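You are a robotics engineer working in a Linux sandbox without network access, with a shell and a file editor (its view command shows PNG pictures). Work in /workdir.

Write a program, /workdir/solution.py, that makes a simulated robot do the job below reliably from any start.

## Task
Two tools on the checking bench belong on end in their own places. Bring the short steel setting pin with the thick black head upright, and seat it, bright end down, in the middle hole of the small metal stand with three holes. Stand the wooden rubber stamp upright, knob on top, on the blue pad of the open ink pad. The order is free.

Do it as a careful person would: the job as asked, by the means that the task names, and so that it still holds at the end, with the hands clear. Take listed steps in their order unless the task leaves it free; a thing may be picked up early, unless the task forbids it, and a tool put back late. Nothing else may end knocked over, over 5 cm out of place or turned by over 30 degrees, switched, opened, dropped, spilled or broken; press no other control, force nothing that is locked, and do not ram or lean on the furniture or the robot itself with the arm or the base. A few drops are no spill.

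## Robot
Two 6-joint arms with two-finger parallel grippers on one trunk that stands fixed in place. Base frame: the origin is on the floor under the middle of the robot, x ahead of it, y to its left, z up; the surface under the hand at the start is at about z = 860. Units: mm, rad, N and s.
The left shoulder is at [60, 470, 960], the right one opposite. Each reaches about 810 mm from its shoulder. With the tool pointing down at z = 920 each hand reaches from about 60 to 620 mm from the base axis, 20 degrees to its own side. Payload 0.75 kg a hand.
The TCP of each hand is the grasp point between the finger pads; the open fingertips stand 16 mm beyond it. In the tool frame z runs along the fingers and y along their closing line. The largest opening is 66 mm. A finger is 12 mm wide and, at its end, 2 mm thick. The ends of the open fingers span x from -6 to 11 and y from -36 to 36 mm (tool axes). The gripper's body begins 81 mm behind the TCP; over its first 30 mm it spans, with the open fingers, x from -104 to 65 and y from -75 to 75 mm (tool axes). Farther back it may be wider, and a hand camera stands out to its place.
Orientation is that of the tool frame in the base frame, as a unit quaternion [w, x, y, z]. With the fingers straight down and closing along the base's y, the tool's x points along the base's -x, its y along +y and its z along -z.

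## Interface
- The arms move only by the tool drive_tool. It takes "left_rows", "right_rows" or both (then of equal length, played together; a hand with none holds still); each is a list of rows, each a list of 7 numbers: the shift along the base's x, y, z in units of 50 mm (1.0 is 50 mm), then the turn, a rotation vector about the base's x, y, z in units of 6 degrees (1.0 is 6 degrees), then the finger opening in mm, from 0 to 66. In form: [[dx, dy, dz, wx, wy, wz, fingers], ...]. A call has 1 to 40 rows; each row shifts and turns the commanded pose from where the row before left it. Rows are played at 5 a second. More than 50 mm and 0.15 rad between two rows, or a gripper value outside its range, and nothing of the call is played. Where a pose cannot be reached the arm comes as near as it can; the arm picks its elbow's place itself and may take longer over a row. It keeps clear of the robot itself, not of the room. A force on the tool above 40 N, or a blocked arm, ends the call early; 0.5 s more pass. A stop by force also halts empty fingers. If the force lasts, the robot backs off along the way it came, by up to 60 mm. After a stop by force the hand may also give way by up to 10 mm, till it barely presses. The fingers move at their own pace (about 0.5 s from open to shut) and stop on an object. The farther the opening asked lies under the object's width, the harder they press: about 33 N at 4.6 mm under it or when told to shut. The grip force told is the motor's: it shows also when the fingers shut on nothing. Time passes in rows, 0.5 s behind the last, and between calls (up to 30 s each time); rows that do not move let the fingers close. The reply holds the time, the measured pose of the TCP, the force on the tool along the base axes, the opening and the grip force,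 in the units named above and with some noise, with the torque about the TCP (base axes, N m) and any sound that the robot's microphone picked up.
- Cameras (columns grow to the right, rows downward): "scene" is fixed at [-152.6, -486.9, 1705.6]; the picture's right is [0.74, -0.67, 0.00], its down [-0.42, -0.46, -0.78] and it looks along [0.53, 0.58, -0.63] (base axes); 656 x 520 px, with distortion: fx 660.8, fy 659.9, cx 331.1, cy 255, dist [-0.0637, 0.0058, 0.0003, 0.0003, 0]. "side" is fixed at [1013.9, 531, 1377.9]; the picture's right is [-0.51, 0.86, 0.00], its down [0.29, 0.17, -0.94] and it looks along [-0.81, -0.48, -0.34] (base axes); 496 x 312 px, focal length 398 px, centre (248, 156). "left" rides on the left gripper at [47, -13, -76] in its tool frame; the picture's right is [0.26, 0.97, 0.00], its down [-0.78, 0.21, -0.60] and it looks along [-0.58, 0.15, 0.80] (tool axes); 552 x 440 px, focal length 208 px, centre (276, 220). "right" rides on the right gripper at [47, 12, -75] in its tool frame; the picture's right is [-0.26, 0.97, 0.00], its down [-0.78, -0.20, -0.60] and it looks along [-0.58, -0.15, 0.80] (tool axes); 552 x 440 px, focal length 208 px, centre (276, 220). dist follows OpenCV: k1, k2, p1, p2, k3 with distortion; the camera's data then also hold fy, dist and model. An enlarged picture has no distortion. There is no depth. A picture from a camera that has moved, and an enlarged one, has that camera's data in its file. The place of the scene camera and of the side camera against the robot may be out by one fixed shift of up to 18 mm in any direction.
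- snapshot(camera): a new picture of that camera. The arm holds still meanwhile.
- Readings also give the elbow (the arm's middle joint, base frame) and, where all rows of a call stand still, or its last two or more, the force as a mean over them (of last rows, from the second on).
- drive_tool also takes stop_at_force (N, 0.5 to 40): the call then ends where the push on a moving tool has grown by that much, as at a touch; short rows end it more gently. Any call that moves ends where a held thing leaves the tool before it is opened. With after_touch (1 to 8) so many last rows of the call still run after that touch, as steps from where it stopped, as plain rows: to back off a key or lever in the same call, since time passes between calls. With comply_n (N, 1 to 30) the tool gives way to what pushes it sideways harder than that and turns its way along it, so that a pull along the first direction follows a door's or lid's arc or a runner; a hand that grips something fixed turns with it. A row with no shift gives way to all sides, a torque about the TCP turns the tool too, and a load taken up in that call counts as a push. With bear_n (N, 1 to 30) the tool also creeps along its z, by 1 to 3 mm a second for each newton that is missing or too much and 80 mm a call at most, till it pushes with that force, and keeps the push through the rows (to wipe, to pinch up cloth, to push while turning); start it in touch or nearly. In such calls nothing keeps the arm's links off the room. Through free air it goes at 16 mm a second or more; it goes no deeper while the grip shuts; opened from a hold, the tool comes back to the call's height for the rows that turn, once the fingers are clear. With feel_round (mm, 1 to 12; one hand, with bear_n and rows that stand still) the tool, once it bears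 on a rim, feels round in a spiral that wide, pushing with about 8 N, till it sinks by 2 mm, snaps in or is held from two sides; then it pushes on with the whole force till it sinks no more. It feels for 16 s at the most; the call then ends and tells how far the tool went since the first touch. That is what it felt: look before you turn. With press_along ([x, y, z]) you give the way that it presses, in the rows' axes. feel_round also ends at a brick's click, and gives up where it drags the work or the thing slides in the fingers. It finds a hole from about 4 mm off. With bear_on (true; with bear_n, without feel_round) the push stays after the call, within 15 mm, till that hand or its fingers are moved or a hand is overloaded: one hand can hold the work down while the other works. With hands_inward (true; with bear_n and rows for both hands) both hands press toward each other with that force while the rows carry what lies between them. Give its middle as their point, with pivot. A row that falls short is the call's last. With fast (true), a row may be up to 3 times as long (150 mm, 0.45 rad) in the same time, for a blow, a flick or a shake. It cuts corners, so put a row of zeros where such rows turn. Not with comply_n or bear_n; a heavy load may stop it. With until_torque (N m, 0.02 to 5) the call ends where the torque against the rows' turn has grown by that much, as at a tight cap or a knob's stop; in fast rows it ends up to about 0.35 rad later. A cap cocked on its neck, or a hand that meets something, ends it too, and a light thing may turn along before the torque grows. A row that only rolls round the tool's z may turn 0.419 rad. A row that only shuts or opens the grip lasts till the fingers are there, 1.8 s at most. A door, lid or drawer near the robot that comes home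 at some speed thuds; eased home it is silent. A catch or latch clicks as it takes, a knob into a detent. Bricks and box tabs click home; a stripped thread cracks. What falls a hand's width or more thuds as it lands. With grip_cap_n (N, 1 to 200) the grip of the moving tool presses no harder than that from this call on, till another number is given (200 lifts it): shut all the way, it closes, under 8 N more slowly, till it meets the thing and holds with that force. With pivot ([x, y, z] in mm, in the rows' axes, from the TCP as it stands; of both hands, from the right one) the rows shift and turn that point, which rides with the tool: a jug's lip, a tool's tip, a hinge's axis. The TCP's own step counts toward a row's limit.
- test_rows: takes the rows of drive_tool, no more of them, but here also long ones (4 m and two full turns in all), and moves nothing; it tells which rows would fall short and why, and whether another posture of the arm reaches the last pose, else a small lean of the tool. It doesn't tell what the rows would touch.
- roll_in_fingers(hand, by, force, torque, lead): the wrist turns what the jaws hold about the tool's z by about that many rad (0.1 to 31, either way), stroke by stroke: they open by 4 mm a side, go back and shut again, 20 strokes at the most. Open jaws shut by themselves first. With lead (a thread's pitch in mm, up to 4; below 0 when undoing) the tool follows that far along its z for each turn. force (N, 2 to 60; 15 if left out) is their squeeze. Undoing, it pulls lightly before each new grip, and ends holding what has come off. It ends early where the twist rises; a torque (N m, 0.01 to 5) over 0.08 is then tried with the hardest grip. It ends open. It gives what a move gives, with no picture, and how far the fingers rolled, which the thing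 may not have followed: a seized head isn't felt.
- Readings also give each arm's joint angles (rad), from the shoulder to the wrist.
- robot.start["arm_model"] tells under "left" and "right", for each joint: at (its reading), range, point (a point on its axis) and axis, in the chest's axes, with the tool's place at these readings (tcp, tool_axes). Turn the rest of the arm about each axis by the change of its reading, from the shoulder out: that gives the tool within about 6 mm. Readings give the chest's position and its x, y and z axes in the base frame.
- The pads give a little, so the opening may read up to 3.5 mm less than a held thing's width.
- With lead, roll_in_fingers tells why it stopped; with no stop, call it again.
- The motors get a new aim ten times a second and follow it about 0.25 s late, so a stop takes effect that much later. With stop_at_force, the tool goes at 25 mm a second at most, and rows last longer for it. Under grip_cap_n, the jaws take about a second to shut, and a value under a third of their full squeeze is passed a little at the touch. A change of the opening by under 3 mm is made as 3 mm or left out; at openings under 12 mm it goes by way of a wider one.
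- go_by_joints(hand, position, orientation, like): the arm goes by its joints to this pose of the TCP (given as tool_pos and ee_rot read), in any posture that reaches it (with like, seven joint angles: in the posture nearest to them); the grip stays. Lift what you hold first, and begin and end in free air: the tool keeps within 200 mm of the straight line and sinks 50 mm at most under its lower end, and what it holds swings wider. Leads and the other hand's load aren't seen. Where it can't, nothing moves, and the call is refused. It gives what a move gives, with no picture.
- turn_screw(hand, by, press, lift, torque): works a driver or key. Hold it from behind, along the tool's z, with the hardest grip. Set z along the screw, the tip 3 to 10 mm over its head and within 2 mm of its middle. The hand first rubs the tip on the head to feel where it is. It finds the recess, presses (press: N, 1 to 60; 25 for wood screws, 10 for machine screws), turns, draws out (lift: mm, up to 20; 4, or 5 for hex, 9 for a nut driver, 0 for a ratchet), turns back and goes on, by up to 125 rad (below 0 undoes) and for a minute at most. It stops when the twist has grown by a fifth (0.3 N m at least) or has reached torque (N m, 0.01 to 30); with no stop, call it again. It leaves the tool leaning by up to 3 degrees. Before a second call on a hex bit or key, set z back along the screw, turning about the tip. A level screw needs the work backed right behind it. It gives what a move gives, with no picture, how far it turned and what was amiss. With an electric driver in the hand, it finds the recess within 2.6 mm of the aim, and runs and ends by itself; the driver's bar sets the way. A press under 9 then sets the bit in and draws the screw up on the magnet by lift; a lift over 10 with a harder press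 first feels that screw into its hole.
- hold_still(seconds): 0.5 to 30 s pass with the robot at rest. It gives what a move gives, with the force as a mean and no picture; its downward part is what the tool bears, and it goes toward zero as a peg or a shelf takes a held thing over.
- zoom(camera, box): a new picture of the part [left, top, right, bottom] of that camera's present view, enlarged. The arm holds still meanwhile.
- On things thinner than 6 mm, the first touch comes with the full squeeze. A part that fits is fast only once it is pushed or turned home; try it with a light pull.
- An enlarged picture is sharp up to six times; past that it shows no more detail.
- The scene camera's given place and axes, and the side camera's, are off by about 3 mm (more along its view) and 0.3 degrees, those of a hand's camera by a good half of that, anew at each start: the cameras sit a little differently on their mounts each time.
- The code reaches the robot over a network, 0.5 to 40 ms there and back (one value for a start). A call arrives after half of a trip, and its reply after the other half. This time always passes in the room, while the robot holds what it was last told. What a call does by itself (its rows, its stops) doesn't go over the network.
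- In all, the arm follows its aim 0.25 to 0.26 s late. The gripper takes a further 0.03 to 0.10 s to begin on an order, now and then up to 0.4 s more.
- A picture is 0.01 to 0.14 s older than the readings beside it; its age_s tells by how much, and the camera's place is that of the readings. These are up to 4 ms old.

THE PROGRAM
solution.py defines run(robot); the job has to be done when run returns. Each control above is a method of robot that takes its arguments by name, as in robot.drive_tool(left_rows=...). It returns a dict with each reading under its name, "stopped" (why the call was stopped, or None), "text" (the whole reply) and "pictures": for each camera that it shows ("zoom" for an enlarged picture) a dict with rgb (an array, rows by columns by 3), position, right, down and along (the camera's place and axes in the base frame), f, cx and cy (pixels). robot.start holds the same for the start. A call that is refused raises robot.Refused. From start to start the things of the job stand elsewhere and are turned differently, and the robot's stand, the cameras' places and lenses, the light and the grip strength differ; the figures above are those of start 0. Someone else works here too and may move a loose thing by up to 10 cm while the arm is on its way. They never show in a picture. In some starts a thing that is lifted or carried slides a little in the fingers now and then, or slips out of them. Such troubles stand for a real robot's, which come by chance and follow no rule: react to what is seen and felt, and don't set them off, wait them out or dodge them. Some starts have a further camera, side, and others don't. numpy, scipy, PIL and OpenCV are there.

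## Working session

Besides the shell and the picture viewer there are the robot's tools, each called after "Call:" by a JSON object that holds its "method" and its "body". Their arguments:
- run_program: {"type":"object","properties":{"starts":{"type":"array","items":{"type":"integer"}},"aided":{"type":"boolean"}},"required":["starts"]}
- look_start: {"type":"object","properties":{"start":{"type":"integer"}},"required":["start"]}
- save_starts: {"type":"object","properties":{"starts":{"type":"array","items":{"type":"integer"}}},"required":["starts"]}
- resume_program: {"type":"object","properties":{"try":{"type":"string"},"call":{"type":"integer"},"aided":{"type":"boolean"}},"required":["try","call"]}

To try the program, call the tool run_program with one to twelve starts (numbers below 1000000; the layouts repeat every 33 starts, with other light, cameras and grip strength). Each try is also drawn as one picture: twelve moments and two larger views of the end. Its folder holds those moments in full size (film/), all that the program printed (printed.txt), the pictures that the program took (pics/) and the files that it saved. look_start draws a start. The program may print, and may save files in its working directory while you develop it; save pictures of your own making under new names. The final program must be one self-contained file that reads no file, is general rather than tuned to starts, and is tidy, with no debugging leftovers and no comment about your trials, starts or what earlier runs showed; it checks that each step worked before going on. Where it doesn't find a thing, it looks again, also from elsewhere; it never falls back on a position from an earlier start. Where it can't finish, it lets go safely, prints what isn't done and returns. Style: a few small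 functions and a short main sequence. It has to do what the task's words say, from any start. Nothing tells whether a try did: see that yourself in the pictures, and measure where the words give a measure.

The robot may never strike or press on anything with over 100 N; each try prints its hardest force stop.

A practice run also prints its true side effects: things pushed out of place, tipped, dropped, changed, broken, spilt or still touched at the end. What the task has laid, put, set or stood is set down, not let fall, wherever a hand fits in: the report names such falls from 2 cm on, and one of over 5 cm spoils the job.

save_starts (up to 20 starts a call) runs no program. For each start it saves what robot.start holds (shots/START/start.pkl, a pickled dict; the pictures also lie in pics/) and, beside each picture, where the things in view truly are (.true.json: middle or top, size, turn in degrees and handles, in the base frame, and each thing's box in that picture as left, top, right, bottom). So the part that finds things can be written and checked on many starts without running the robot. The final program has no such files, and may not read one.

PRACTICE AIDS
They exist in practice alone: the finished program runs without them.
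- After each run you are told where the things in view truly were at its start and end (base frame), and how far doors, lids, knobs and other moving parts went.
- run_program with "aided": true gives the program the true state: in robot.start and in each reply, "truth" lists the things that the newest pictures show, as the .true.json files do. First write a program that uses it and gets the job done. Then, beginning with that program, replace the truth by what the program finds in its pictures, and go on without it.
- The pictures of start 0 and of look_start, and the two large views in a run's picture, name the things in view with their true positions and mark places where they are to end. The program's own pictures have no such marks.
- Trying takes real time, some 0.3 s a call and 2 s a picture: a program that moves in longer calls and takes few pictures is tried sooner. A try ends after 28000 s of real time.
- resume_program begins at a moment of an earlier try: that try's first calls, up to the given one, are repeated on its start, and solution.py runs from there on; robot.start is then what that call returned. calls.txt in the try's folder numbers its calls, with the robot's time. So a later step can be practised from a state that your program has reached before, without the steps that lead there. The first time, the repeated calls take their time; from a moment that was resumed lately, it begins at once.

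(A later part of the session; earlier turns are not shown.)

```bash
cd /workdir; ls; ls runs | tail -20; cat lg.sh; cat mk.sh; wc -l src/*.py
```

```text
arm0.py
base.py
cell_railviews.py.bak
dv.py
e1.py
e2.py
e3.py
e4.py
e5.py
e6.py
e7.py
e8.py
e9.py
ed.py
exp.py
final_a.py.bak
lg.sh
look108.png
mk.sh
mont.py
pics
pin.sh
runs
shapefit.py
sheet.py
shots
solution.py
solution_011.py.bak
src
src_a.bak
src_v1
src_v2
src_v3
src_v4
src_v5
start0
summ.py
t1.py
t10.py
t11.py
t12.py
t13.py
t14.py
t15.py
t16.py
t17.py
t18.py
t19.py
t2.py
t20.py
t21.py
t22.py
t23.py
t24.py
t25.py
t26.py
t27.py
t28.py
t29.py
t3.py
t30.py
t31.py
t32.py
t33.py
t34.py
t35.py
t36.py
t37.py
t38.py
t39.py
t4.py
t40.py
t41.py
t42.py
t5.py
t6.py
t7.py
t8.py
t9.py
tile.py
u1.py
u2.py
u3.py
u4.py
u5.py
v
views.py
vis0.py
029_start127
029_start128
029_start129
030_start129
031_start129
032_start129
033_start108
034_start108
034_start129
034_start45
035_start116
035_start121
035_start126
036_start116
036_start121
036_start126
037_start117
037_start119
037_start125
037_start128
#!/bin/bash
# compact log
sed -E 's/ +/ /g; s/\[ /[/g; s/ \]/]/g; s/\.0([],])/\1/g; s/np\.(True|False)_/\1/; s/array//; s/ gap [0-9.]+ dev/ dev/; s/ rail / r/; s/(left|right) to //; s/ moved [^d]*deg//' runs/$1/log.txt | cut -c1-${2:-170}
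#!/bin/bash
cd /workdir; cat src/geo.py src/shapes.py src/vision.py src/arm.py src/cell.py src/jobs.py > solution.py
for x in "$@"; do cat src/$x.py >> solution.py; done
python3 -c "compile(open('solution.py').read(),'s','exec')"
  111 src/arm.py
  223 src/cell.py
   72 src/dev.py
   44 src/drop.py
   31 src/exp.py
   61 src/geo.py
  328 src/jobs.py
   16 src/limit.py
   21 src/moved.py
  109 src/shapes.py
  218 src/vision.py
 1234 total
```

```bash
cd /workdir; cat src/cell.py
```

```text
# ---------------------------------------------------------------- the work cell

def tool_pose(place, heading, lean):
    """A tool at this place that leans away from straight down toward the heading, with its camera behind."""
    return shift(place) @ turn(Z * heading * DEG) @ turn(Y * (180 - lean) * DEG)


def known_things(besides):
    return [thing for thing in THINGS if thing.pose is not None and thing is not besides]


class Cell:
    """The arms, the cameras and what is known of the bench."""

    def __init__(self, robot):
        self.robot = robot
        self.arms = {side: Arm(robot, side) for side in SHOULDERS}
        self.rail = None  # the x of the rail's front edge
        for thing in THINGS:
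            thing.pose = None

    def nearest_arm(self, place):
        return min(self.arms.values(), key=lambda arm: norm(arm.shoulder - place))

    def loaded_arm(self):
        return next((arm for arm in self.arms.values() if arm.load), None)

    # ---- looking

    def picture(self, camera, places=None, radius=0):
        """A new picture, enlarged round the places if any are given and in view."""
        lens, arm, box = self.robot.start['pictures'][camera], self.arms.get(camera), None
        if places is not None:
            T = arm.pose @ arm.mount if arm else camera_pose(lens)
            lens = {**lens, 'right': T[:3, 0], 'down': T[:3, 1], 'along': T[:3, 2], 'position': T[:3, 3]}
            size = np.array(lens['rgb'].shape[1::-1])
            uv = project(lens, [place + radius * way for place in places for way in [*T[:3, :3].T, *-T[:3, :3].T]]).clip(0, size)
            half = size * np.clip((np.ptp(uv, axis=0) / size).max(), 1 / 6, 1) / 2
            centre = np.clip((uv.min(0) + uv.max(0)) / 2, half, size - half)
            box = [int(v) for v in (*(centre - half), *(centre + half))]
        reply = self.robot.zoom(camera=camera, box=box) if box else self.robot.snapshot(camera=camera)
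        pic = reply['pictures']['zoom' if box else camera]
        return {**pic, 'screens': [(fingers(arm.gap), camera_pose(pic) @ inv(arm.mount), True)] if arm else []}

    def screened(self, pic, thing):
        """The picture with the rails and the other things as further screens, which may hide some of the thing."""
        others = [(other.parts, other.pose, False) for other in known_things(thing)]
        return {**pic, 'screens': pic['screens'] + others + [(rails(self.rail), np.eye(4), False)]}

    def share_in_sight(self, pic, thing):
        seen = View(self.screened(pic, thing), thing.centre(), thing.radius, 1).outline(thing, thing.pose, 3)[3]
        return seen.sum() / (len(seen) + 1)

    def examine(self, camera, thing, spot, again=True):
        """The quality and the pose of the best fit of a thing that lies anyhow at this spot."""
        pic = self.screened(self.picture(camera, [spot], 1.15 * thing.radius + 25), thing)
        guesses = [shift(spot - thing.centre(R)) @ R for R in thing.rests + thing.leans]
        guesses = [thing.sunk(T, pic['position'], thing.height(T)) for T in guesses]
        quality, T = locate(pic, thing, guesses, 30, firmness(15, 10 if thing.leans else 3))
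        if camera not in self.arms:  # from afar, the bench tells the distance better than the size does
            T = thing.sunk(T, pic['position'], thing.height(T))
        head = apply(T, [HOLD])
        if thing is PIN and (hidden(pic, head) | ~in_frame(pic, project(pic, head))).any():  # any stripe may pass for its shaft
            return 0, T
        off_centre = norm(np.cross(unit(spot - pic['position']), thing.centre(T) - spot))
        if again and quality > GOOD_FIT[thing] and off_centre > 20:  # a better fit may lie just outside the search
            return max((quality, T), self.examine(camera, thing, thing.centre(T), False), key=first)
        return quality, T

    def search(self, camera, things, likely=(), least=GOOD_FIT):
        """Looks for things at the likely places and then all over the view. Those not found have no pose after."""
        pic = self.picture(camera)
        if camera == 'scene' or not self.rail:
            self.rail = rail_edge(pic, np.array([530, 0, RAIL_LIP]), 130, 350, 0) or self.rail
        for thing in things if self.rail else ():
            best = least[thing], None
            for spot in [*likely, *spots(pic, thing, self.rail, 5)]:
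                best = max(best, self.examine(camera, thing, spot), key=first)
                if best[0] > SURE_FIT[thing]:
                    break
            thing.pose = T = best[1]
            if camera in self.arms and T is not None and apply(T, thing.points)[:, 0].max() > self.rail - 40:
                lip = np.array([self.rail, thing.centre()[1], RAIL_LIP + np.clip(thing.height(T), -20, 15)])
                self.rail = rail_edge(pic, lip, 26, 80, .6) or self.rail

    def find(self, *things):
        """Finds things that have no pose, with the fixed cameras and then with the hands' cameras from several places."""
        views = [(camera, None) for camera in ('scene', 'side') if camera in self.robot.start['pictures']]
        views += [('right', -130), ('left', 130), ('right', -330), ('left', 330), ('right', 0)]
        for least, (camera, y) in product((SURE_FIT, GOOD_FIT), views):
            if all(thing.pose is not None for thing in things):
                return
            if y is None:
                self.park()
            else:
                self.look_at(self.arms[camera], np.array([400, y, BENCH + 80]))
            self.search(camera, [thing for thing in things if thing.pose is None], least=least)
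        for thing in things:
            if thing.pose is None:
                raise Trouble(f'cannot see the {thing.name}')

    def inspect(self, thing, arm=None, like=None):
        """Finds out how a thing lies with a close look, following it if it has moved. Gives the arm that looked."""
        for heading in (None, None, 60, -60):
            self.find(thing)
            place = thing.centre()
            eye = arm or self.nearest_arm(place)
            self.look_at(eye, place, like if heading is None else tool_pose(place, heading, 20))
            self.search(eye.side, [thing], [place])
            if thing.pose is not None and norm(thing.centre() - place) < 50:
                return eye
        raise Trouble(f'the {thing.name} is not where it seemed to be')

    def track(self, pic, thing, span, degrees=4):
        """Updates the pose of a thing that is known to within span mm, and tells whether it was seen there."""
        ray = unit(thing.centre() - pic['position'])
        guesses = [shift(ray * depth * span) @ thing.pose for depth in (0, -.4, .4)]
        if thing is STAND:  # one hole looks like the next
            guesses += [thing.pose @ shift(X * side * HOLE_PITCH) for side in (-1, 1)]
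        quality, T = locate(self.screened(pic, thing), thing, guesses, span, firmness(span / 2, degrees))
        if quality > GOOD_FIT[thing]:
            thing.pose = T
        return quality > GOOD_FIT[thing]

    def track_load(self, arm, pic=None):
        """Updates how the load sits in the fingers, where it may have slid or swung, and tells whether it showed."""
        thing = arm.load
        if arm.gap < EMPTY:
            raise Trouble(f'the {thing.name} has left the fingers')
        pic = self.screened(pic or self.picture(arm.side, [thing.centre()], thing.radius + 20), thing)
        tool = camera_pose(pic) @ inv(arm.mount)
        swings = [Y * angle for angle in (0, -10, 10, -20, 20, -32, 32, -45, 45)]
        swings += [12 * X, -12 * X, 12 * Z, -12 * Z] if thing is STAMP else []
        guesses = [tool @ turn(swing * DEG, GRIP) @ arm.held for swing in swings]
        quality, T = locate(pic, thing, guesses, 15, firmness((6, 3, 6), 10, tool))
        if thing is PIN:  # the sheen on its head can make it seem smaller, so a change must fit the better the further off it is
            unchanged = locate(pic, thing, guesses[:1], 4, firmness(.3, .3))
            further = norm(thing.centre(T) - pic['position']) - norm(thing.centre(unchanged[1]) - pic['position'])
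            if unchanged[0] > max(quality - .03 - .015 * further, GOOD_FIT[thing]):
                quality, T = unchanged
        if quality > GOOD_FIT[thing]:
            arm.held, thing.pose = inv(tool) @ T, T
        return quality > GOOD_FIT[thing]

    # ---- moving

    def clearance(self, T, gap, skip=None, held=None):
        """How near the hand in this pose comes to anything but skip; skip moves along with it if it is held."""
        moving = [(part, T) for part in fingers(gap) + BODY] + ([] if held is None else [(skip.hull, T @ held)])
        fixed = [(thing.hull, thing.pose) for thing in known_things(skip)]
        marks = [apply(place, part.points) for part, place in fixed]
        if self.rail:
            fixed += [(part, np.eye(4)) for part in rails(self.rail)]
            marks += [[(self.rail + x, T[1, 3] + y, z) for y in range(-200, 200, 10)] for x, z in ((0, RAIL_TOP), (128, BENCH + 104))]
        corners = np.vstack([apply(place, part.points) for part, place in moving])
        gaps = [part.distance(apply(inv(place), corners)).min() for part, place in fixed]
        gaps += [part.distance(apply(inv(place), np.vstack(marks))).min() for part, place in moving if marks]
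        return min([corners[:, 2].min() - BENCH] + gaps)

    def crowding(self, T, gap, skip=None):
        """The cost of how little room the hand has in this pose and on its way there."""
        room = min(self.clearance(T @ shift(-Z * back), gap, skip) for back in (0, 30))
        return max(1 - room / 8, 0) ** 2 if room > -12 else np.inf

    def cheapest(self, arm, poses, costs):
        """Which of these tool poses costs least, counting the arm's strain, its way there and the room that it has."""
        costs = costs + arm.strain(poses) + abs(arm.joints(poses) - arm.q).sum(1) / 20
        cost, i = min((costs[i] + self.crowding(poses[i], 66, arm.load), i) for i in np.argsort(costs)[:25])
        if not np.isfinite(cost):
            raise Trouble(f'the {arm.side} arm has no way to get there')
        return i

    def swing(self, arm, q):
        """Goes to these joint angles on as low a way as is clear."""
        for lift in (0, .04, .08, .14, .22, .32):
            start, end = arm.q - lift * np.eye(6)[1], q - lift * np.eye(6)[1]
            room = [self.clearance(arm.forward(on_way), arm.gap, arm.load, arm.held) for on_way in np.linspace(start, end, 16)]
            if min(room) > (20 if lift else min(20, room[0] - 1, room[-1] - 1)):
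                break
        arm.follow([start, end, q] if lift else [q])

    def park(self, besides=None):
        for arm in self.arms.values():
            q = arm.joints(tool_pose((300, arm.shoulder[1], BENCH + 290), 0, 0))
            if arm is not besides and not arm.load and abs(arm.q - q).max() > .2:
                self.swing(arm, q)

    def level_way(self, arm, T):
        """Joint angles by which to turn the pin round on its way to a pose: low over the open bench, with level fingers.

        From sloping fingers it would roll a long way if it slipped.
        """
        places = [(self.rail - back, arm.pose[1, 3] + y, T[2, 3]) for back in (130, 170) for y in range(-120, 121, 40)]
        for place in sorted(places, key=lambda place: norm(place - arm.pose[:3, 3])):
            upright = [tool_pose(place, np.arctan2(-R[0, 1], R[1, 1]) / DEG, 0) for R in (arm.pose, T)]
            way = arm.joints(np.array([shift(Z * (22 - PIN.height(U @ arm.held))) @ U for U in upright] + [pose(T, place)]))
            rolls = np.unwrap([arm.joints(np.array([arm.pose, T, T]))[:, 5], way[:, 5]], axis=0)[1]
            way[:, 5] = rolls.clip(LOWEST[5] + .05, HIGHEST[5] - .05)
            poses = np.array([arm.forward(q) for q in way])
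            if np.isfinite(arm.strain(poses)).all() and min(self.clearance(U, arm.gap, PIN, arm.held) for U in poses) > 15:
                return way
        return []

    def travel(self, arm, T):
        self.park(besides=arm)
        slopes = [abs(arm.forward(q)[2, 1]) for q in np.linspace(arm.q, arm.joints(T), 9)]
        sloping = arm.load is PIN and max(slopes) > max(slopes[0], slopes[-1]) + .2
        for q in [*(self.level_way(arm, T) if sloping else []), arm.joints(T)]:
            self.swing(arm, q)

    def look_at(self, arm, place, like=None):
        """Brings the hand to where its camera sees the place well, past the stamp if it holds that."""
        like = tool_pose(place, 0, 10) if like is None else like
        ways = [(tool_pose(place, heading, lean) @ shift((-10, aside, -back)), back / 100)
                for heading in range(0, 360, 15) for lean in (0, 10, 20, 30, 40) for back in (140, 200)
                for aside in ((-125, 125) if arm.load is STAMP else (0,))]
        poses = np.array([T for T, _ in ways])
        costs = np.array([cost + norm(turn_between(like, T)) for T, cost in ways])
        if self.rail:  # from behind its edge, the rail may hide the place
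            costs += np.maximum((poses @ arm.mount)[:, 0, 3] + 25 - self.rail, 0) / 40
        self.travel(arm, poses[self.cheapest(arm, poses, costs)])
```

```bash
cd /workdir; cat src/arm.py; cat src/geo.py; cat src/dev.py src/drop.py
```

```text
# ---------------------------------------------------------------- arms

SHOULDERS = {'left': np.array([60, 470, 960.]), 'right': np.array([60, -470, 960.])}
UPPER_ARM, FOREARM, HAND = np.array([59.5, 0, 300]), 300., 199.8
LOWEST = np.array([-2.3, -1.2, .6, -2.95, .25, -2.95])   # joint angles that plans keep within
HIGHEST = np.array([2.3, 1.18, 2.6, 2.95, 2.1, 2.95])
COMFORT = np.array([.5, .4, .4, .5, .4, .4])             # and how far from these they had better stay
BACKLASH = np.array([3, 19, 8, 3, 3, 3]) / 1000          # how far a joint trails its command, either way
HOLD, GRIP = Z * 61, np.array([-1, 0, 6.])               # the point that is held: in the thing, and in the tool
OPEN, EMPTY = 30, 6                                      # how much wider than a thing the fingers open; the gap of empty ones


class Arm:
    """One arm, steered by its joint angles so that their friction can be allowed for."""

    def __init__(self, robot, side):
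        self.robot, self.side, self.shoulder = robot, side, SHOULDERS[side]
        self.load = self.held = None  # the thing in the fingers, and its pose in the tool frame
        self.read(robot.start)
        self.mount = inv(self.pose) @ camera_pose(robot.start['pictures'][side])
        self.command, self.opening = self.q, 66
        self.lead = self.lag = np.zeros(6)  # what the command is ahead by to bear the weight, and the joints behind by friction

    def forward(self, q):
        upper = turn(Z * q[0]) @ turn(Y * q[1])
        fore = upper @ turn(Y * q[2])
        tool = fore @ turn(Z * q[3]) @ turn(Y * q[4]) @ turn(Z * q[5])
        return pose(tool, self.shoulder + apply(upper, UPPER_ARM) + FOREARM * fore[:3, 2] + HAND * tool[:3, 2])

    def joints(self, T):
        """The joint angles for a tool pose, or for an array of them."""
        x, y, z = np.moveaxis(T[..., :3, 3] - HAND * T[..., :3, 2] - self.shoulder, -1, 0)
        span, upper, lean = np.sqrt(x * x + y * y + z * z), norm(UPPER_ARM), np.arctan2(np.hypot(x, y), z)
        rise, sink = (np.arccos(np.clip((a * a + span * span - b * b) / (2 * a * span), -1, 1))
                      for a, b in ((upper, FOREARM), (FOREARM, upper)))
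        swing, shoulder, pitch = np.arctan2(y, x), lean - rise - np.arctan2(UPPER_ARM[0], UPPER_ARM[2]), lean + sink
        fore = Rotation.from_euler('ZY', np.stack([swing, pitch], -1).reshape(-1, 2)).as_matrix().reshape(T[..., :3, :3].shape)
        W = np.swapaxes(fore, -1, -2) @ T[..., :3, :3]
        return np.stack([swing, shoulder, pitch - shoulder, np.arctan2(W[..., 1, 2], W[..., 0, 2]),
                         np.arccos(np.clip(W[..., 2, 2], -1, 1)), np.arctan2(W[..., 2, 1], -W[..., 2, 0])], -1)

    def strain(self, T):
        """The cost of tool poses: nought if comfortable, infinite beyond the limits or with the hand's body in the bench."""
        q = self.joints(T)
        room = np.minimum(q - LOWEST, HIGHEST - q)
        lowest = (T[..., 2, :3] @ BODY[0].points.T).min(-1) + T[..., 2, 3]
        return np.where((room > 0).all(-1) & (lowest > BENCH - 2), (np.maximum(1 - room / COMFORT, 0) ** 2).sum(-1), np.inf)

    def read(self, reply):
        R = Rotation.from_quat(np.roll(reply[self.side + '_ee_rot'], -1)).as_matrix()
        self.pose, self.gap = pose(R, reply[self.side + '_tool_pos']), reply[self.side + '_finger_gap']
        self.q = self.joints(self.pose)
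        if self.load:
            self.load.pose = self.pose @ self.held

    def play(self, commands):
        """Plays a list of commanded joint angles."""
        poses = [self.forward(q) for q in [self.command, *commands]]
        rows = [[*map(float, (B[:3, 3] - A[:3, 3]) / 50), *map(float, turn_between(A, B) / (6 * DEG)), self.opening]
                for A, B in zip(poses, poses[1:])]
        for i in range(0, len(rows), 40):
            reply = self.robot.drive_tool(**{self.side + '_rows': rows[i:i + 40]})
            self.read(reply)
            self.command = commands[:i + 40][-1]
            if reply['stopped'] or abs(self.q - self.command).max() > .2:
                self.command, self.lag = self.q, np.zeros(6)
                raise Trouble(f'the {self.side} arm stopped short: {reply["stopped"] or "it did not follow"}')

    def follow(self, path, pace=1.):
        """Goes through these joint angles, taking up the backlash where a joint turns back. Tells whether it got on."""
        start, here, command, commands = self.pose[:3, 3], self.q, self.command, []
        for q in path:
            change = q - here
            slack = (self.lag + np.sign(change) * BACKLASH) * np.clip(abs(change) / .002, 0, 1)
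            way = [self.forward(here + change * i / 8) for i in range(9)]
            effort = max(max(norm(B[:3, 3] - A[:3, 3]) / 25, norm(turn_between(A, B)) / .11) for A, B in zip(way, way[1:]))
            count = int(np.ceil(max(8 * effort, abs(change).max() / .11, .01) / pace))
            commands += [command + slack + change * i / count for i in range(count + 1)]
            here, command, self.lag = q, commands[-1], self.lag - slack
        self.play(commands)
        got_on = norm(self.pose[:3, 3] - start) > norm(way[-1][:3, 3] - start) / 2
        if got_on:
            self.lead = self.command - self.q + self.lag
        return got_on

    def move(self, T, pace=.25):
        q = self.joints(T)
        if (q < LOWEST - (.12, .12, .28, .12, .12, .12)).any() or (q > HIGHEST + .06).any() or abs(q - self.q).max() > 1.2:
            raise Trouble(f'the {self.side} arm cannot reach on from here')
        return self.follow([q], pace)

    def ease(self):
        """Takes back what was commanded in vain against an obstacle."""
        self.play([self.q + self.lead])
        self.lag = np.zeros(6)

    def touch_down(self, reach):
        """Sinks in small steps until the load bears on something, and tells whether it did within reach."""
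        start, heights = self.pose, [self.pose[2, 3]]
        while heights[-1] > heights[0] - reach and len(heights) < reach:
            self.move(shift(Z * (heights[-1] - 3 - heights[0])) @ start)
            heights.append(self.pose[2, 3])
            if len(heights) > 3 and heights[-4] - heights[-1] < 3:
                self.ease()
                return True
        return False

    def grip(self, opening):
        self.opening = float(opening)
        self.play([self.command] * 3)
"""Seats the setting pin in the middle hole of its stand, and stands the rubber stamp on the ink pad.

Things are found by fitting their outlines to pictures. The arms' readings are a few degrees off, so
every close step is measured with the hand's own camera. Units are mm and rad; a pose is a 4 x 4 matrix.
"""
from itertools import product

import cv2
import numpy as np
from numpy.lib.stride_tricks import sliding_window_view
from numpy.linalg import inv, norm
from scipy.spatial import ConvexHull
from scipy.spatial.transform import Rotation

X, Y, Z = np.eye(3)
DEG = np.pi / 180
BENCH = 860.                                     # height of the bench top
RAIL_LOW, RAIL_LIP, RAIL_TOP = 885., 898., 905.  # underside, front edge and top of the flat rail along the bench


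class Trouble(Exception):
    """A step did not work out; the job is taken up again from a fresh look."""


# ---------------------------------------------------------------- geometry

def first(entry):
    return entry[0]


def unit(v):
    return v / np.maximum(norm(v, axis=-1, keepdims=True), 1e-9)


def pose(R=np.eye(3), p=(0, 0, 0)):
    T = np.eye(4)
    T[:3, :3], T[:3, 3] = R[:3, :3], p
    return T


def shift(v):
    return pose(p=v)


def turn(vector, about=(0, 0, 0)):
    R = cv2.Rodrigues(np.array(vector, float))[0]
    return pose(R, about - R @ about)


def turn_between(A, B):
    return Rotation.from_matrix(B[:3, :3] @ A[:3, :3].T).as_rotvec()


def apply(T, points):
    return np.asarray(points, float) @ T[:3, :3].T + T[:3, 3]


def round_of(step):
    """Turns about z, all the way round in steps of so many degrees."""
    return np.array([turn(Z * a * DEG) for a in range(0, 360, step)])


# ================================================================ development wrapper
import pickle, traceback, time as _time
np.set_printoptions(suppress=True, precision=1, linewidth=200)
_LOG, _FITS, _TRUTH, _NOW = open('log.txt', 'w'), [], {}, [0, 0]
def _say(*a):
    print(f'[{_NOW[1]:3d} {_NOW[0]:5.1f}]', *a, file=_LOG, flush=True)
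_print = print
def print(*a, **k):
    if 'file' not in k: _say('PRINT', *a)
    _print(*a, **k)
class _Spy:
    def __init__(s, robot):
        s.r = robot; s.start = robot.start; s.Refused = robot.Refused
        if not all(c in robot.start.get('pictures', {}) for c in ('scene', 'left', 'right')):
            pics = {}
            for c in ('side', 'scene', 'left', 'right'):
                try: r = robot.snapshot(camera=c); pics[c] = r['pictures'][c]
                except robot.Refused: pass
            s.start = {**robot.start, 'pictures': pics}
    def __getattr__(s, name):
        f = getattr(s.r, name)
        def call(**k):
            r = f(**k); _NOW[1] += 1; _NOW[0] = r.get('t', _NOW[0])
            for t in r.get('truth') or []:
                if not (t['name'] == 'ink pad' and 'top' not in t): _TRUTH[t['name']] = t
            if r.get('stopped'): _say('STOPPED', r['stopped'], '|', r['text'][:400])
            s.last = r
            return r
        return call
_locate = locate
def locate(pic, thing, guesses, span, firm):
    t0 = _time.time(); q, T = _locate(pic, thing, guesses, span, firm)
    who = traceback.extract_stack(limit=2)[0].name
    t = _TRUTH.get(thing.name); d = ''
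    if t: d = f"true {t.get('centre', t.get('top'))} tilt {t.get('tilt')} yaw {t.get('yaw')}"
    _say(f'  fit#{len(_FITS)} {who} {thing.name[-5:]} q={q:.2f} c={thing.centre(T)} tilt {np.arccos(np.clip(T[2,2],-1,1))/DEG:.0f} moved {thing.centre(T)-thing.centre(guesses[0])} {norm(turn_between(guesses[0],T))/DEG:.0f}deg', d)
    p = {k: v for k, v in pic.items() if k not in ('rgb', 'screens')}
    _FITS.append(dict(pic=p, png=cv2.imencode('.png', pic['rgb'])[1], screens=[([x.points for x in a], b, c) for a, b, c in pic['screens']],
                      thing=thing.name, guesses=np.array(guesses), span=span, firm=firm, q=q, T=T, who=who, truth=dict(_TRUTH), call=_NOW[1]))
    return q, T
def _wrap(cls, name, report):
    f = getattr(cls, name) if cls else globals()[name]
    def g(*a, **k):
        r = f(*a, **k); _say(report(r, *a, **k)); return r
    setattr(cls, name, g) if cls else globals().__setitem__(name, g)
_wrap(Arm, 'move', lambda r, s, T, *a, **k: f'move{"" if r else "!"} {s.side} to {T[:3,3]} err {s.pose[:3,3]-T[:3,3]} {norm(turn_between(T,s.pose))/DEG:.1f}deg F {np.array(s.robot.last[s.side+"_force"])} gap {s.gap} dev {((s.q-s.command)*1000).round()}')
_wrap(Arm, 'grip', lambda r, s, o, **k: f'grip {s.side} {o} -> {s.gap}')
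_wrap(Cell, 'swing', lambda r, c, s, q: f'swing {s.side} to {s.forward(q)[:3,3]} z {(100*s.forward(q)[:3,2]).round()} q {q} err {s.pose[:3,3]-s.forward(q)[:3,3]} rail {c.rail} dev {((s.q-s.command)*1000).round()}')
_wrap(None, 'sight', lambda r, *x, **k: f'SIGHT {r}')
_wrap(None, 'rail_edge', lambda r, *x, **k: f'RAIL {r}')
_PLAYS = []
_play = Arm.play
def _p(s, c):
    q0, c0 = s.q, s.command
    _play(s, c); _PLAYS.append((s.side, q0, c0, np.array(c), s.q, bool(s.load)))
Arm.play = _p
_wrap(None, 'confirmed', lambda r, c, cam, t: f'CONFIRMED {cam} {t.name} {r}')
_wrap(None, 'plan', lambda r, *a, **k: f'PLAN {r[0].side} {round(np.arccos(-r[1][2,2])/DEG)} direct {r[2]}')
_wrap(None, 'easiest_move', lambda r, *a, **k: f'COST {r[0]:.1f}')
_wrap(Arm, 'touch_down', lambda r, *a, **k: f'TOUCH {r}')
_wrap(Arm, 'ease', lambda r, *a, **k: f'EASE')
_wrap(Cell, 'track_load', lambda r, c, arm, *a, **k: f'HELD {r} {apply(arm.held, HOLD)} axis {(100*arm.held[:3,2]).round()} gap {arm.gap}')
_run = run
def run(robot):
    try:
        _run(_Spy(robot))
    except Exception:
        _say(traceback.format_exc()); _print(traceback.format_exc()[-600:])
    finally:
        pickle.dump(_FITS, open('fits.pkl', 'wb')); pickle.dump(_PLAYS, open('plays.pkl', 'wb'))
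_wrap(Cell, 'level_way', lambda r, *a, **k: f'LEVEL {len(r)}')

_rng = np.random.default_rng(int(_time.time()))
_DROPS = list(_rng.permutation([.1, .3, .5, .7, .9]) + _rng.uniform(-.09, .09, 5))
_ARMED = []
_bring = bring_over
def bring_over(cell, arm, height):
    if arm.load is PIN and _DROPS: _ARMED[:] = [cell, _DROPS[-1] * _ROWS]
    try: return _bring(cell, arm, height)
    finally: _ARMED.clear()
_play2 = Arm.play
def _dropping(s, commands):
    if not (_ARMED and s.load):
        return _play2(s, commands)
    k = int(_ARMED[1]); _ARMED[1] -= len(commands); cell = _ARMED[0]
    if k >= len(commands):
        return _play2(s, commands)
    f = _DROPS.pop(); _ARMED.clear()
    if k > 10: _play2(s, commands[:k - 8])
    part = commands[k - 8 if k > 10 else 0:k + 2]
    poses = [s.forward(q) for q in [s.command, *part]]
    rows = [[*map(float, (B[:3, 3] - A[:3, 3]) / 50), *map(float, turn_between(A, B) / (6 * DEG)), 0.] for A, B in zip(poses, poses[1:])]
    for r in rows[-3:]: r[6] = 28.
    s.read(s.robot.drive_tool(**{s.side + '_rows': rows})); s.command = part[-1]
    at, ax, slope = PIN.centre(), PIN.pose[:3, 2], np.arcsin(s.pose[2, 1]) / DEG
    s.robot.hold_still(seconds=2); _TRUTH.pop('setting pin', None)
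    s.opening = 28.; recover(cell, s); cell.park()
    for c in ('scene', 'side'):
        if c in s.robot.start['pictures']: s.robot.snapshot(camera=c)
    t = _TRUTH.get('setting pin')
    print(f'DROP f={f:.2f} from {at.round()} tilt {np.arccos(ax[2])/DEG:.0f} slope {slope:.0f} rail {cell.rail} ->', t and (np.array(t['centre']) - at).round()[:2], t and t.get('yaw'))
    if not t: raise SystemError('lost')
    raise Trouble('dropped')
Arm.play = _dropping
_ROWS = 58
_DROPS = _DROPS[:4]
_look = Cell.find
def _find(c, *things):
    if _NOW[1] > 420: raise SystemError('too long')
    return _look(c, *things)
Cell.find = _find
def _run(robot):
    cell = Cell(robot)
    guarded(Cell.search, cell, 'scene', THINGS)
    print('result', do_job(cell, PIN) or do_job(cell, PIN))
```

```bash
cd /workdir; cat src/jobs.py
```

```text
# ---------------------------------------------------------------- planning

SLANTS = {PIN: (50, 62), STAMP: (0, 30)}  # the slants of grasp at which the camera sees the thing's foot and its place
DETOUR = 3.5                              # the cost of a direct move from which it may pay to set the thing down on the way


def grasps(start):
    """Tool poses in the frame of a thing that lies so, their slants, and their costs.

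    The slant is positive where the camera is on the side of the thing's foot, and so can watch it.
    """
    slants = np.array([0, 15, 30, 40, 48, 55, 62, 70, 80, 90, 105, 120, -30, -55, -75, -90, -105])
    headings, slants = (grid.ravel() for grid in np.meshgrid(range(0, 360, 15), slants))
    poses = np.array([tool_pose(HOLD, *way) @ shift(-GRIP) for way in zip(headings, slants)])
    slope = abs((start @ poses)[:, 2, 1])  # the fingers should close on a level line
    return poses, slants, abs(slants) / 100 + (slants < 0) * .5 + (slope / .3) ** 2


def pad_places(rail):
    """For each way round, the stamp's pose in the pad's frame that is furthest from the rim and the rail, and its cost."""
    offsets = np.array([(x, y, PAD_TOP) for x in range(-40, 41) for y in range(-20, 21)])
    places, costs = [], []
    for R in round_of(10):
        to_rim = (np.array(PAD_SIZE) / 2 - abs(offsets[:, :2]) - abs(R[:2, :2]) @ RUBBER_SIZE / 2).min(1)
        to_rail = rail - apply(PAD.pose, offsets)[:, 0] - abs((PAD.pose @ R)[0, :2]) @ BLOCK_SIZE / 2
        margin = np.minimum(to_rim, to_rail - 4) + 3 * np.minimum(to_rim - 1, 0) - .05 * norm(offsets[:, :2], axis=1)
        places.append(shift(offsets[margin.argmax()]) @ R)
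        costs.append(max(1 - margin.max() / 16, 0) ** 2 * 2)
    return np.array(places), np.where(np.array(costs) < min(costs) + .8, costs, np.inf)


def final_places(cell, thing):
    """The poses in which the thing may end, and their costs."""
    places, costs = (shift(Z * HOLE_BOTTOM) @ round_of(15), np.zeros(24)) if thing is PIN else pad_places(cell.rail)
    return TARGET[thing].pose @ places, costs


def spare_places(cell, thing):
    """Poses on free parts of the bench, costed by how well the arm nearest to the target could take the thing from there."""
    near = thing if TARGET[thing].pose is None else TARGET[thing]
    shoulder, places, costs = cell.nearest_arm(near.centre()).shoulder, [], []
    for xy in np.array([(cell.rail - x, y) for x in (145, 185, 225) for y in range(-350, 351, 50)]):
        if all(norm(other.centre()[:2] - xy) > 2 * other.radius + 50 for other in known_things(thing)):
            back = shoulder[:2] - xy
            top = np.append(unit(back), 0) if thing is PIN else np.append(unit(back) / 3, 1)  # where its top had best point
            places += [thing.resting(R, xy) for R in thing.rests]
            costs += [3 * max(1 - R[:3, 2] @ top, 0) + ((norm(back) - 470) / 120) ** 2 for R in thing.rests]
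    best, rolls = np.argsort(costs)[:len(costs) // 2], round_of(15 if thing is PIN else 180)
    return (np.array(places)[best, None] @ rolls).reshape(-1, 4, 4), np.repeat(np.array(costs)[best], len(rolls))


def easiest_move(cell, thing, goals, goal_costs, slants=(-120, 120)):
    """The cost, the arm and the grasp of the easiest way to move the thing to one of the goals."""
    height = thing.height(thing.pose)
    start = shift(-Z * height * (height < 12)) @ thing.pose
    poses, slant, costs = grasps(start)
    costs = np.where((slants[0] <= slant) & (slant <= slants[1]), costs, np.inf)
    options = []
    for arm in cell.arms.values():
        taking = costs + np.maximum(*(arm.strain(start @ poses @ shift(-Z * back)) for back in (0, 45)))
        for i in np.argsort(taking)[:40]:
            cost = taking[i] + cell.crowding(start @ poses[i], thing.width + OPEN, thing)
            putting = goal_costs + arm.strain(goals @ poses[i]) if cost < np.inf else []
            options += [(cost + putting[k], arm, poses[i], goals[k]) for k in np.argsort(putting)[:3]]
    options = [(cost + cell.crowding(goal @ grasp, 66, thing), arm, grasp)
               for cost, arm, grasp, goal in sorted(options, key=first)[:30]]
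    return min(options, key=first, default=(np.inf, None, None))


def plan(cell, thing):
    """The arm and the grasp for the next move, and whether this is to the thing's place rather than to a spare one."""
    places, costs = final_places(cell, thing)
    cost, arm, grasp = easiest_move(cell, thing, places, costs - costs.min(), SLANTS[thing])
    if cost > DETOUR:
        spare_cost, *way = easiest_move(cell, thing, *spare_places(cell, thing))
        if spare_cost + DETOUR / 2 < min(cost, 4 * DETOUR):
            return *way, False
    if cost > 3 * DETOUR:
        thing.pose = None
        raise Trouble(f'no hand can take the {thing.name} as it seems to lie')
    return arm, grasp, True


# ---------------------------------------------------------------- handling

def close_in(cell, thing, arm, grasp):
    """Steers the open fingers round the thing by the hand's camera, till they are there or rest on something."""
    stalls = 0
    for back, span in ((25, 25), (8, 15), (0, 10), (0, 10), (0, 10), (0, 10), (None, 10)):
        expected, pic = thing.pose, cell.picture(arm.side, [thing.centre()], thing.radius + span)
        if not cell.track(pic, thing, span) or norm(turn_between(expected, thing.pose)) > 20 * DEG:
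            raise Trouble(f'the {thing.name} is no longer where it was')
        miss = norm((apply(inv(arm.pose) @ thing.pose, HOLD) - GRIP) / (2.5, 3, 3))
        if miss < 1 or back is None or stalls == 2:
            break
        stalls = 0 if arm.move(thing.pose @ grasp @ shift(-Z * back)) else stalls + 1
    if stalls:
        arm.ease()
    if miss > 3.5:
        raise Trouble(f'the fingers do not get round the {thing.name}')


def pick(cell, thing, arm, grasp):
    """Grips the thing and lifts it clear of the bench and the rail."""
    arm.grip(thing.width + OPEN)
    cell.travel(arm, thing.pose @ grasp @ shift(-Z * 55))
    close_in(cell, thing, arm, grasp)
    held = inv(arm.pose) @ thing.pose
    arm.grip(0)
    if not -9 < arm.gap - thing.width < 5:
        raise Trouble(f'the fingers missed the {thing.name}')
    arm.load, arm.held = thing, shift(-Y * apply(held, HOLD)[1]) @ held
    points = apply(thing.pose, thing.points)
    away = -X * np.clip(points[:, 0].max() + 25 - cell.rail, 0, 80)
    if (points[points[:, 2] < RAIL_LOW, 0] > cell.rail - 12).any():
        arm.move(shift(away + 6 * Z) @ arm.pose)
        away = 0
    arm.move(shift(away + 35 * Z) @ arm.pose)
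    cell.track_load(arm)


def release(arm):
    """Opens the fingers and draws them back along their length."""
    arm.load = arm.held = None
    arm.grip(66)
    arm.move(shift(10 * Z) @ arm.pose @ shift(-Z * 55))


def best_place(cell, arm):
    """The final pose of the load that suits the way it is held."""
    places, costs = final_places(cell, arm.load)
    poses = places @ inv(arm.held)
    if arm.load is PIN:  # the hand should not look along the row of holes
        costs = costs + .5 * (poses[:, :3, 0] @ STAND.pose[:3, 0]) ** 2 + .5 * (poses[:, :3, 2] @ STAND.pose[:3, 0]) ** 2
    return places[cell.cheapest(arm, poses, costs)]


def bring_over(cell, arm, height):
    """Carries the load to a height over its place. Gives that place in the target's frame."""
    place = best_place(cell, arm)
    cell.travel(arm, shift(Z * height) @ place @ inv(arm.held))
    return inv(TARGET[arm.load].pose) @ place


def sight(cell, arm, place, span):
    """Looks at the load and its target, and gives where its foot is from its place."""
    thing, target = arm.load, TARGET[arm.load]
    pic = cell.picture(arm.side, [thing.centre(), target.centre()], 60)
    if not cell.track_load(arm, pic) and thing is PIN:
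        raise Trouble(f'lost sight of the {thing.name}')
    seen = cell.track(pic, target, span, 1.5)
    offset = (inv(target.pose) @ thing.pose)[:3, 3] - place[:3, 3]
    if not seen and offset[2] > 8 and cell.share_in_sight(pic, target) > (.6 if offset[2] > 32 else .3):
        raise Trouble(f'the {target.name} is no longer where it was')
    return offset


def hover(arm, place, height):
    return arm.move(TARGET[arm.load].pose @ shift(Z * height) @ place @ inv(arm.held), pace=.15)


def sink_into_hole(cell, arm, place):
    """Lowers the pin step by step, steering its tip over the hole or sliding it off the rim. Tells whether it went in."""
    heights = [np.inf]
    while len(heights) < 6 or heights[-6] - heights[-1] > 1.5:
        offset = sight(cell, arm, place, 25 if heights[-1] > 10 else 6)
        heights.append(offset[2] - HOLE_DEPTH)
        if heights[-1] < -3:
            return norm(offset[:2]) < 10
        if abs(heights[-1]) < 1.5:
            hover(arm, shift(-offset * (.5, .5, 0)) @ place, offset[2] - 1.2)
        else:
            hover(arm, place, offset[2] - max(heights[-1] / 2, 3.5))
    arm.ease()
    return False


def insert_pin(cell, arm):
    place = bring_over(cell, arm, HOLE_DEPTH + 17)
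    for _ in range(4):
        if sink_into_hole(cell, arm, place):
            hover(arm, place, 6)
            if arm.touch_down(15) and sight(cell, arm, place, 6)[2] < 8:
                return release(arm)
        hover(arm, place, HOLE_DEPTH + 12)
    raise Trouble('the pin does not go into the hole')


def sink_to_pad(cell, arm, place):
    """Lowers the stamp step by step to just over the pad. Tells whether it got past the rail."""
    for height, span in ((40, 25), (22, 12), (10, 12)):
        sight(cell, arm, place, span)
        if not hover(arm, place, height) and height < RAIL_TOP - BENCH - PAD_TOP:
            arm.ease()
            return False
    return True


def set_stamp(cell, arm):
    place = bring_over(cell, arm, 55)
    for slack in (-3, -2, -1, 0):
        if not sink_to_pad(cell, arm, place):
            place = inv(PAD.pose) @ shift(-4 * X) @ PAD.pose @ place
        elif arm.touch_down(32):
            sight(cell, arm, place, 6)
            if in_place(STAMP, slack):
                return release(arm)
        hover(arm, place, 50)
    raise Trouble('the stamp does not come to stand on the pad')


def set_aside(cell, arm):
    """Sets the load down on the bench, where it can be taken afresh."""
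    places, costs = spare_places(cell, arm.load)
    place = places[cell.cheapest(arm, places @ inv(arm.held), costs)]
    cell.travel(arm, shift(Z * 35) @ place @ inv(arm.held))
    cell.track_load(arm)
    arm.move(shift(Z * 14) @ place @ inv(arm.held))
    arm.touch_down(40)
    release(arm)


def recover(cell, arm):
    """Gets a hand clear after trouble, keeping hold of a load that is still there."""
    if arm.load:
        arm.grip(0)
        if arm.gap > EMPTY:
            return arm.move(shift(Z * np.clip(60 - arm.load.height(arm.load.pose), 0, 40)) @ arm.pose)
        arm.load.pose = arm.load.resting(arm.load.rests[0], arm.load.centre())
        arm.load = arm.held = None
    if arm.pose[2, 3] < BENCH + 110:
        release(arm)


# ---------------------------------------------------------------- the job

def in_place(thing, slack=0):
    """Whether the thing stands where it belongs, going by the latest poses."""
    T = inv(TARGET[thing].pose) @ thing.pose
    if T[2, 2] < np.cos(12 * DEG) or T[2, 3] > SEAT[thing] + 10:
        return False
    if thing is PIN:
        return norm(thing.centre(T)[:2]) < 10
    return (abs(apply(T, slab((*RUBBER_SIZE, 0)))[:, :2]) < np.array(PAD_SIZE) / 2 + 2.5 + slack).all()


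def confirmed(cell, camera, thing):
    """Whether one picture shows the thing in its place: either of the two, and the other where it then has to be."""
    target = TARGET[thing]
    before = thing.pose, target.pose
    if any(T is None for T in before) or thing.pose[2, 2] < np.cos(20 * DEG) or norm(thing.centre() - target.centre()) > 90:
        return False
    pic = cell.picture(camera, [thing.centre(), target.centre()], 85)
    aside, span = (thing.centre() - target.centre()) * (1, 1, 0) * (thing is STAMP), 10 if thing is PIN else 30
    offset = aside + Z * (SEAT[thing] + thing.middle[2] - target.middle[2])
    for one, other, sign in ((target, thing, 1), (thing, target, -1)):
        if cell.track(pic, one, 30):
            other.pose = shift(one.centre() + sign * offset - other.centre()) @ other.pose
            if cell.track(pic, other, span):
                height = (inv(target.pose) @ thing.pose)[2, 3] - SEAT[thing]
                thing.pose = thing.sunk(thing.pose, pic['position'], np.clip(height, -span / 2, span / 2))
                if in_place(thing):
                    return True
        thing.pose, target.pose = before
    return False


def attempt(cell, thing, regrasp):
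    """One go at bringing the thing to its place; tells whether it is seen there afterwards."""
    arm, target = cell.loaded_arm(), TARGET[thing]
    if arm and (regrasp or arm.load is not thing):
        return set_aside(cell, arm)
    if arm:
        cell.inspect(target, arm, like=arm.pose)
        cell.track_load(arm)
    else:
        cell.find(thing, target)
        if confirmed(cell, cell.inspect(thing).side, thing):
            return True
        arm, grasp, direct = plan(cell, thing)
        if direct:
            cell.inspect(target, arm)
        pick(cell, thing, arm, grasp)
        if not direct:
            return set_aside(cell, arm)
    (insert_pin if thing is PIN else set_stamp)(cell, arm)
    cell.look_at(arm, target.centre() + 25 * Z, like=arm.pose)
    return confirmed(cell, arm.side, thing)


def guarded(step, cell, *arguments):
    """Runs a step and gives its result; after trouble it gets the hands clear and gives None."""
    try:
        return step(cell, *arguments)
    except (Trouble, cell.robot.Refused) as trouble:
        print(trouble)
        for arm in cell.arms.values() if step is not recover else ():
            guarded(recover, cell, arm)


def do_job(cell, thing):
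    """Keeps at it till the thing is in its place or stays out of sight, with a new grasp if the same one has failed twice."""
    failures = misses = 0
    for _ in range(8):
        if guarded(attempt, cell, thing, failures > 1):
            return True
        failures = failures + 1 if cell.loaded_arm() else 0
        misses = misses + 1 if thing.pose is None else 0
        if misses == 2:
            break
    for _ in range(3):
        if cell.loaded_arm():
            guarded(set_aside, cell, cell.loaded_arm())
    return False


def run(robot):
    cell = Cell(robot)
    guarded(Cell.search, cell, 'scene', THINGS)
    for thing in (PIN, STAMP):
        do_job(cell, thing)
    for thing in (PIN, STAMP):
        guarded(Cell.park, cell)
        if not (guarded(confirmed, cell, 'scene', thing) or do_job(cell, thing)):
            print(f'not done: the {thing.name} is not in its place')
    guarded(Cell.park, cell)
```

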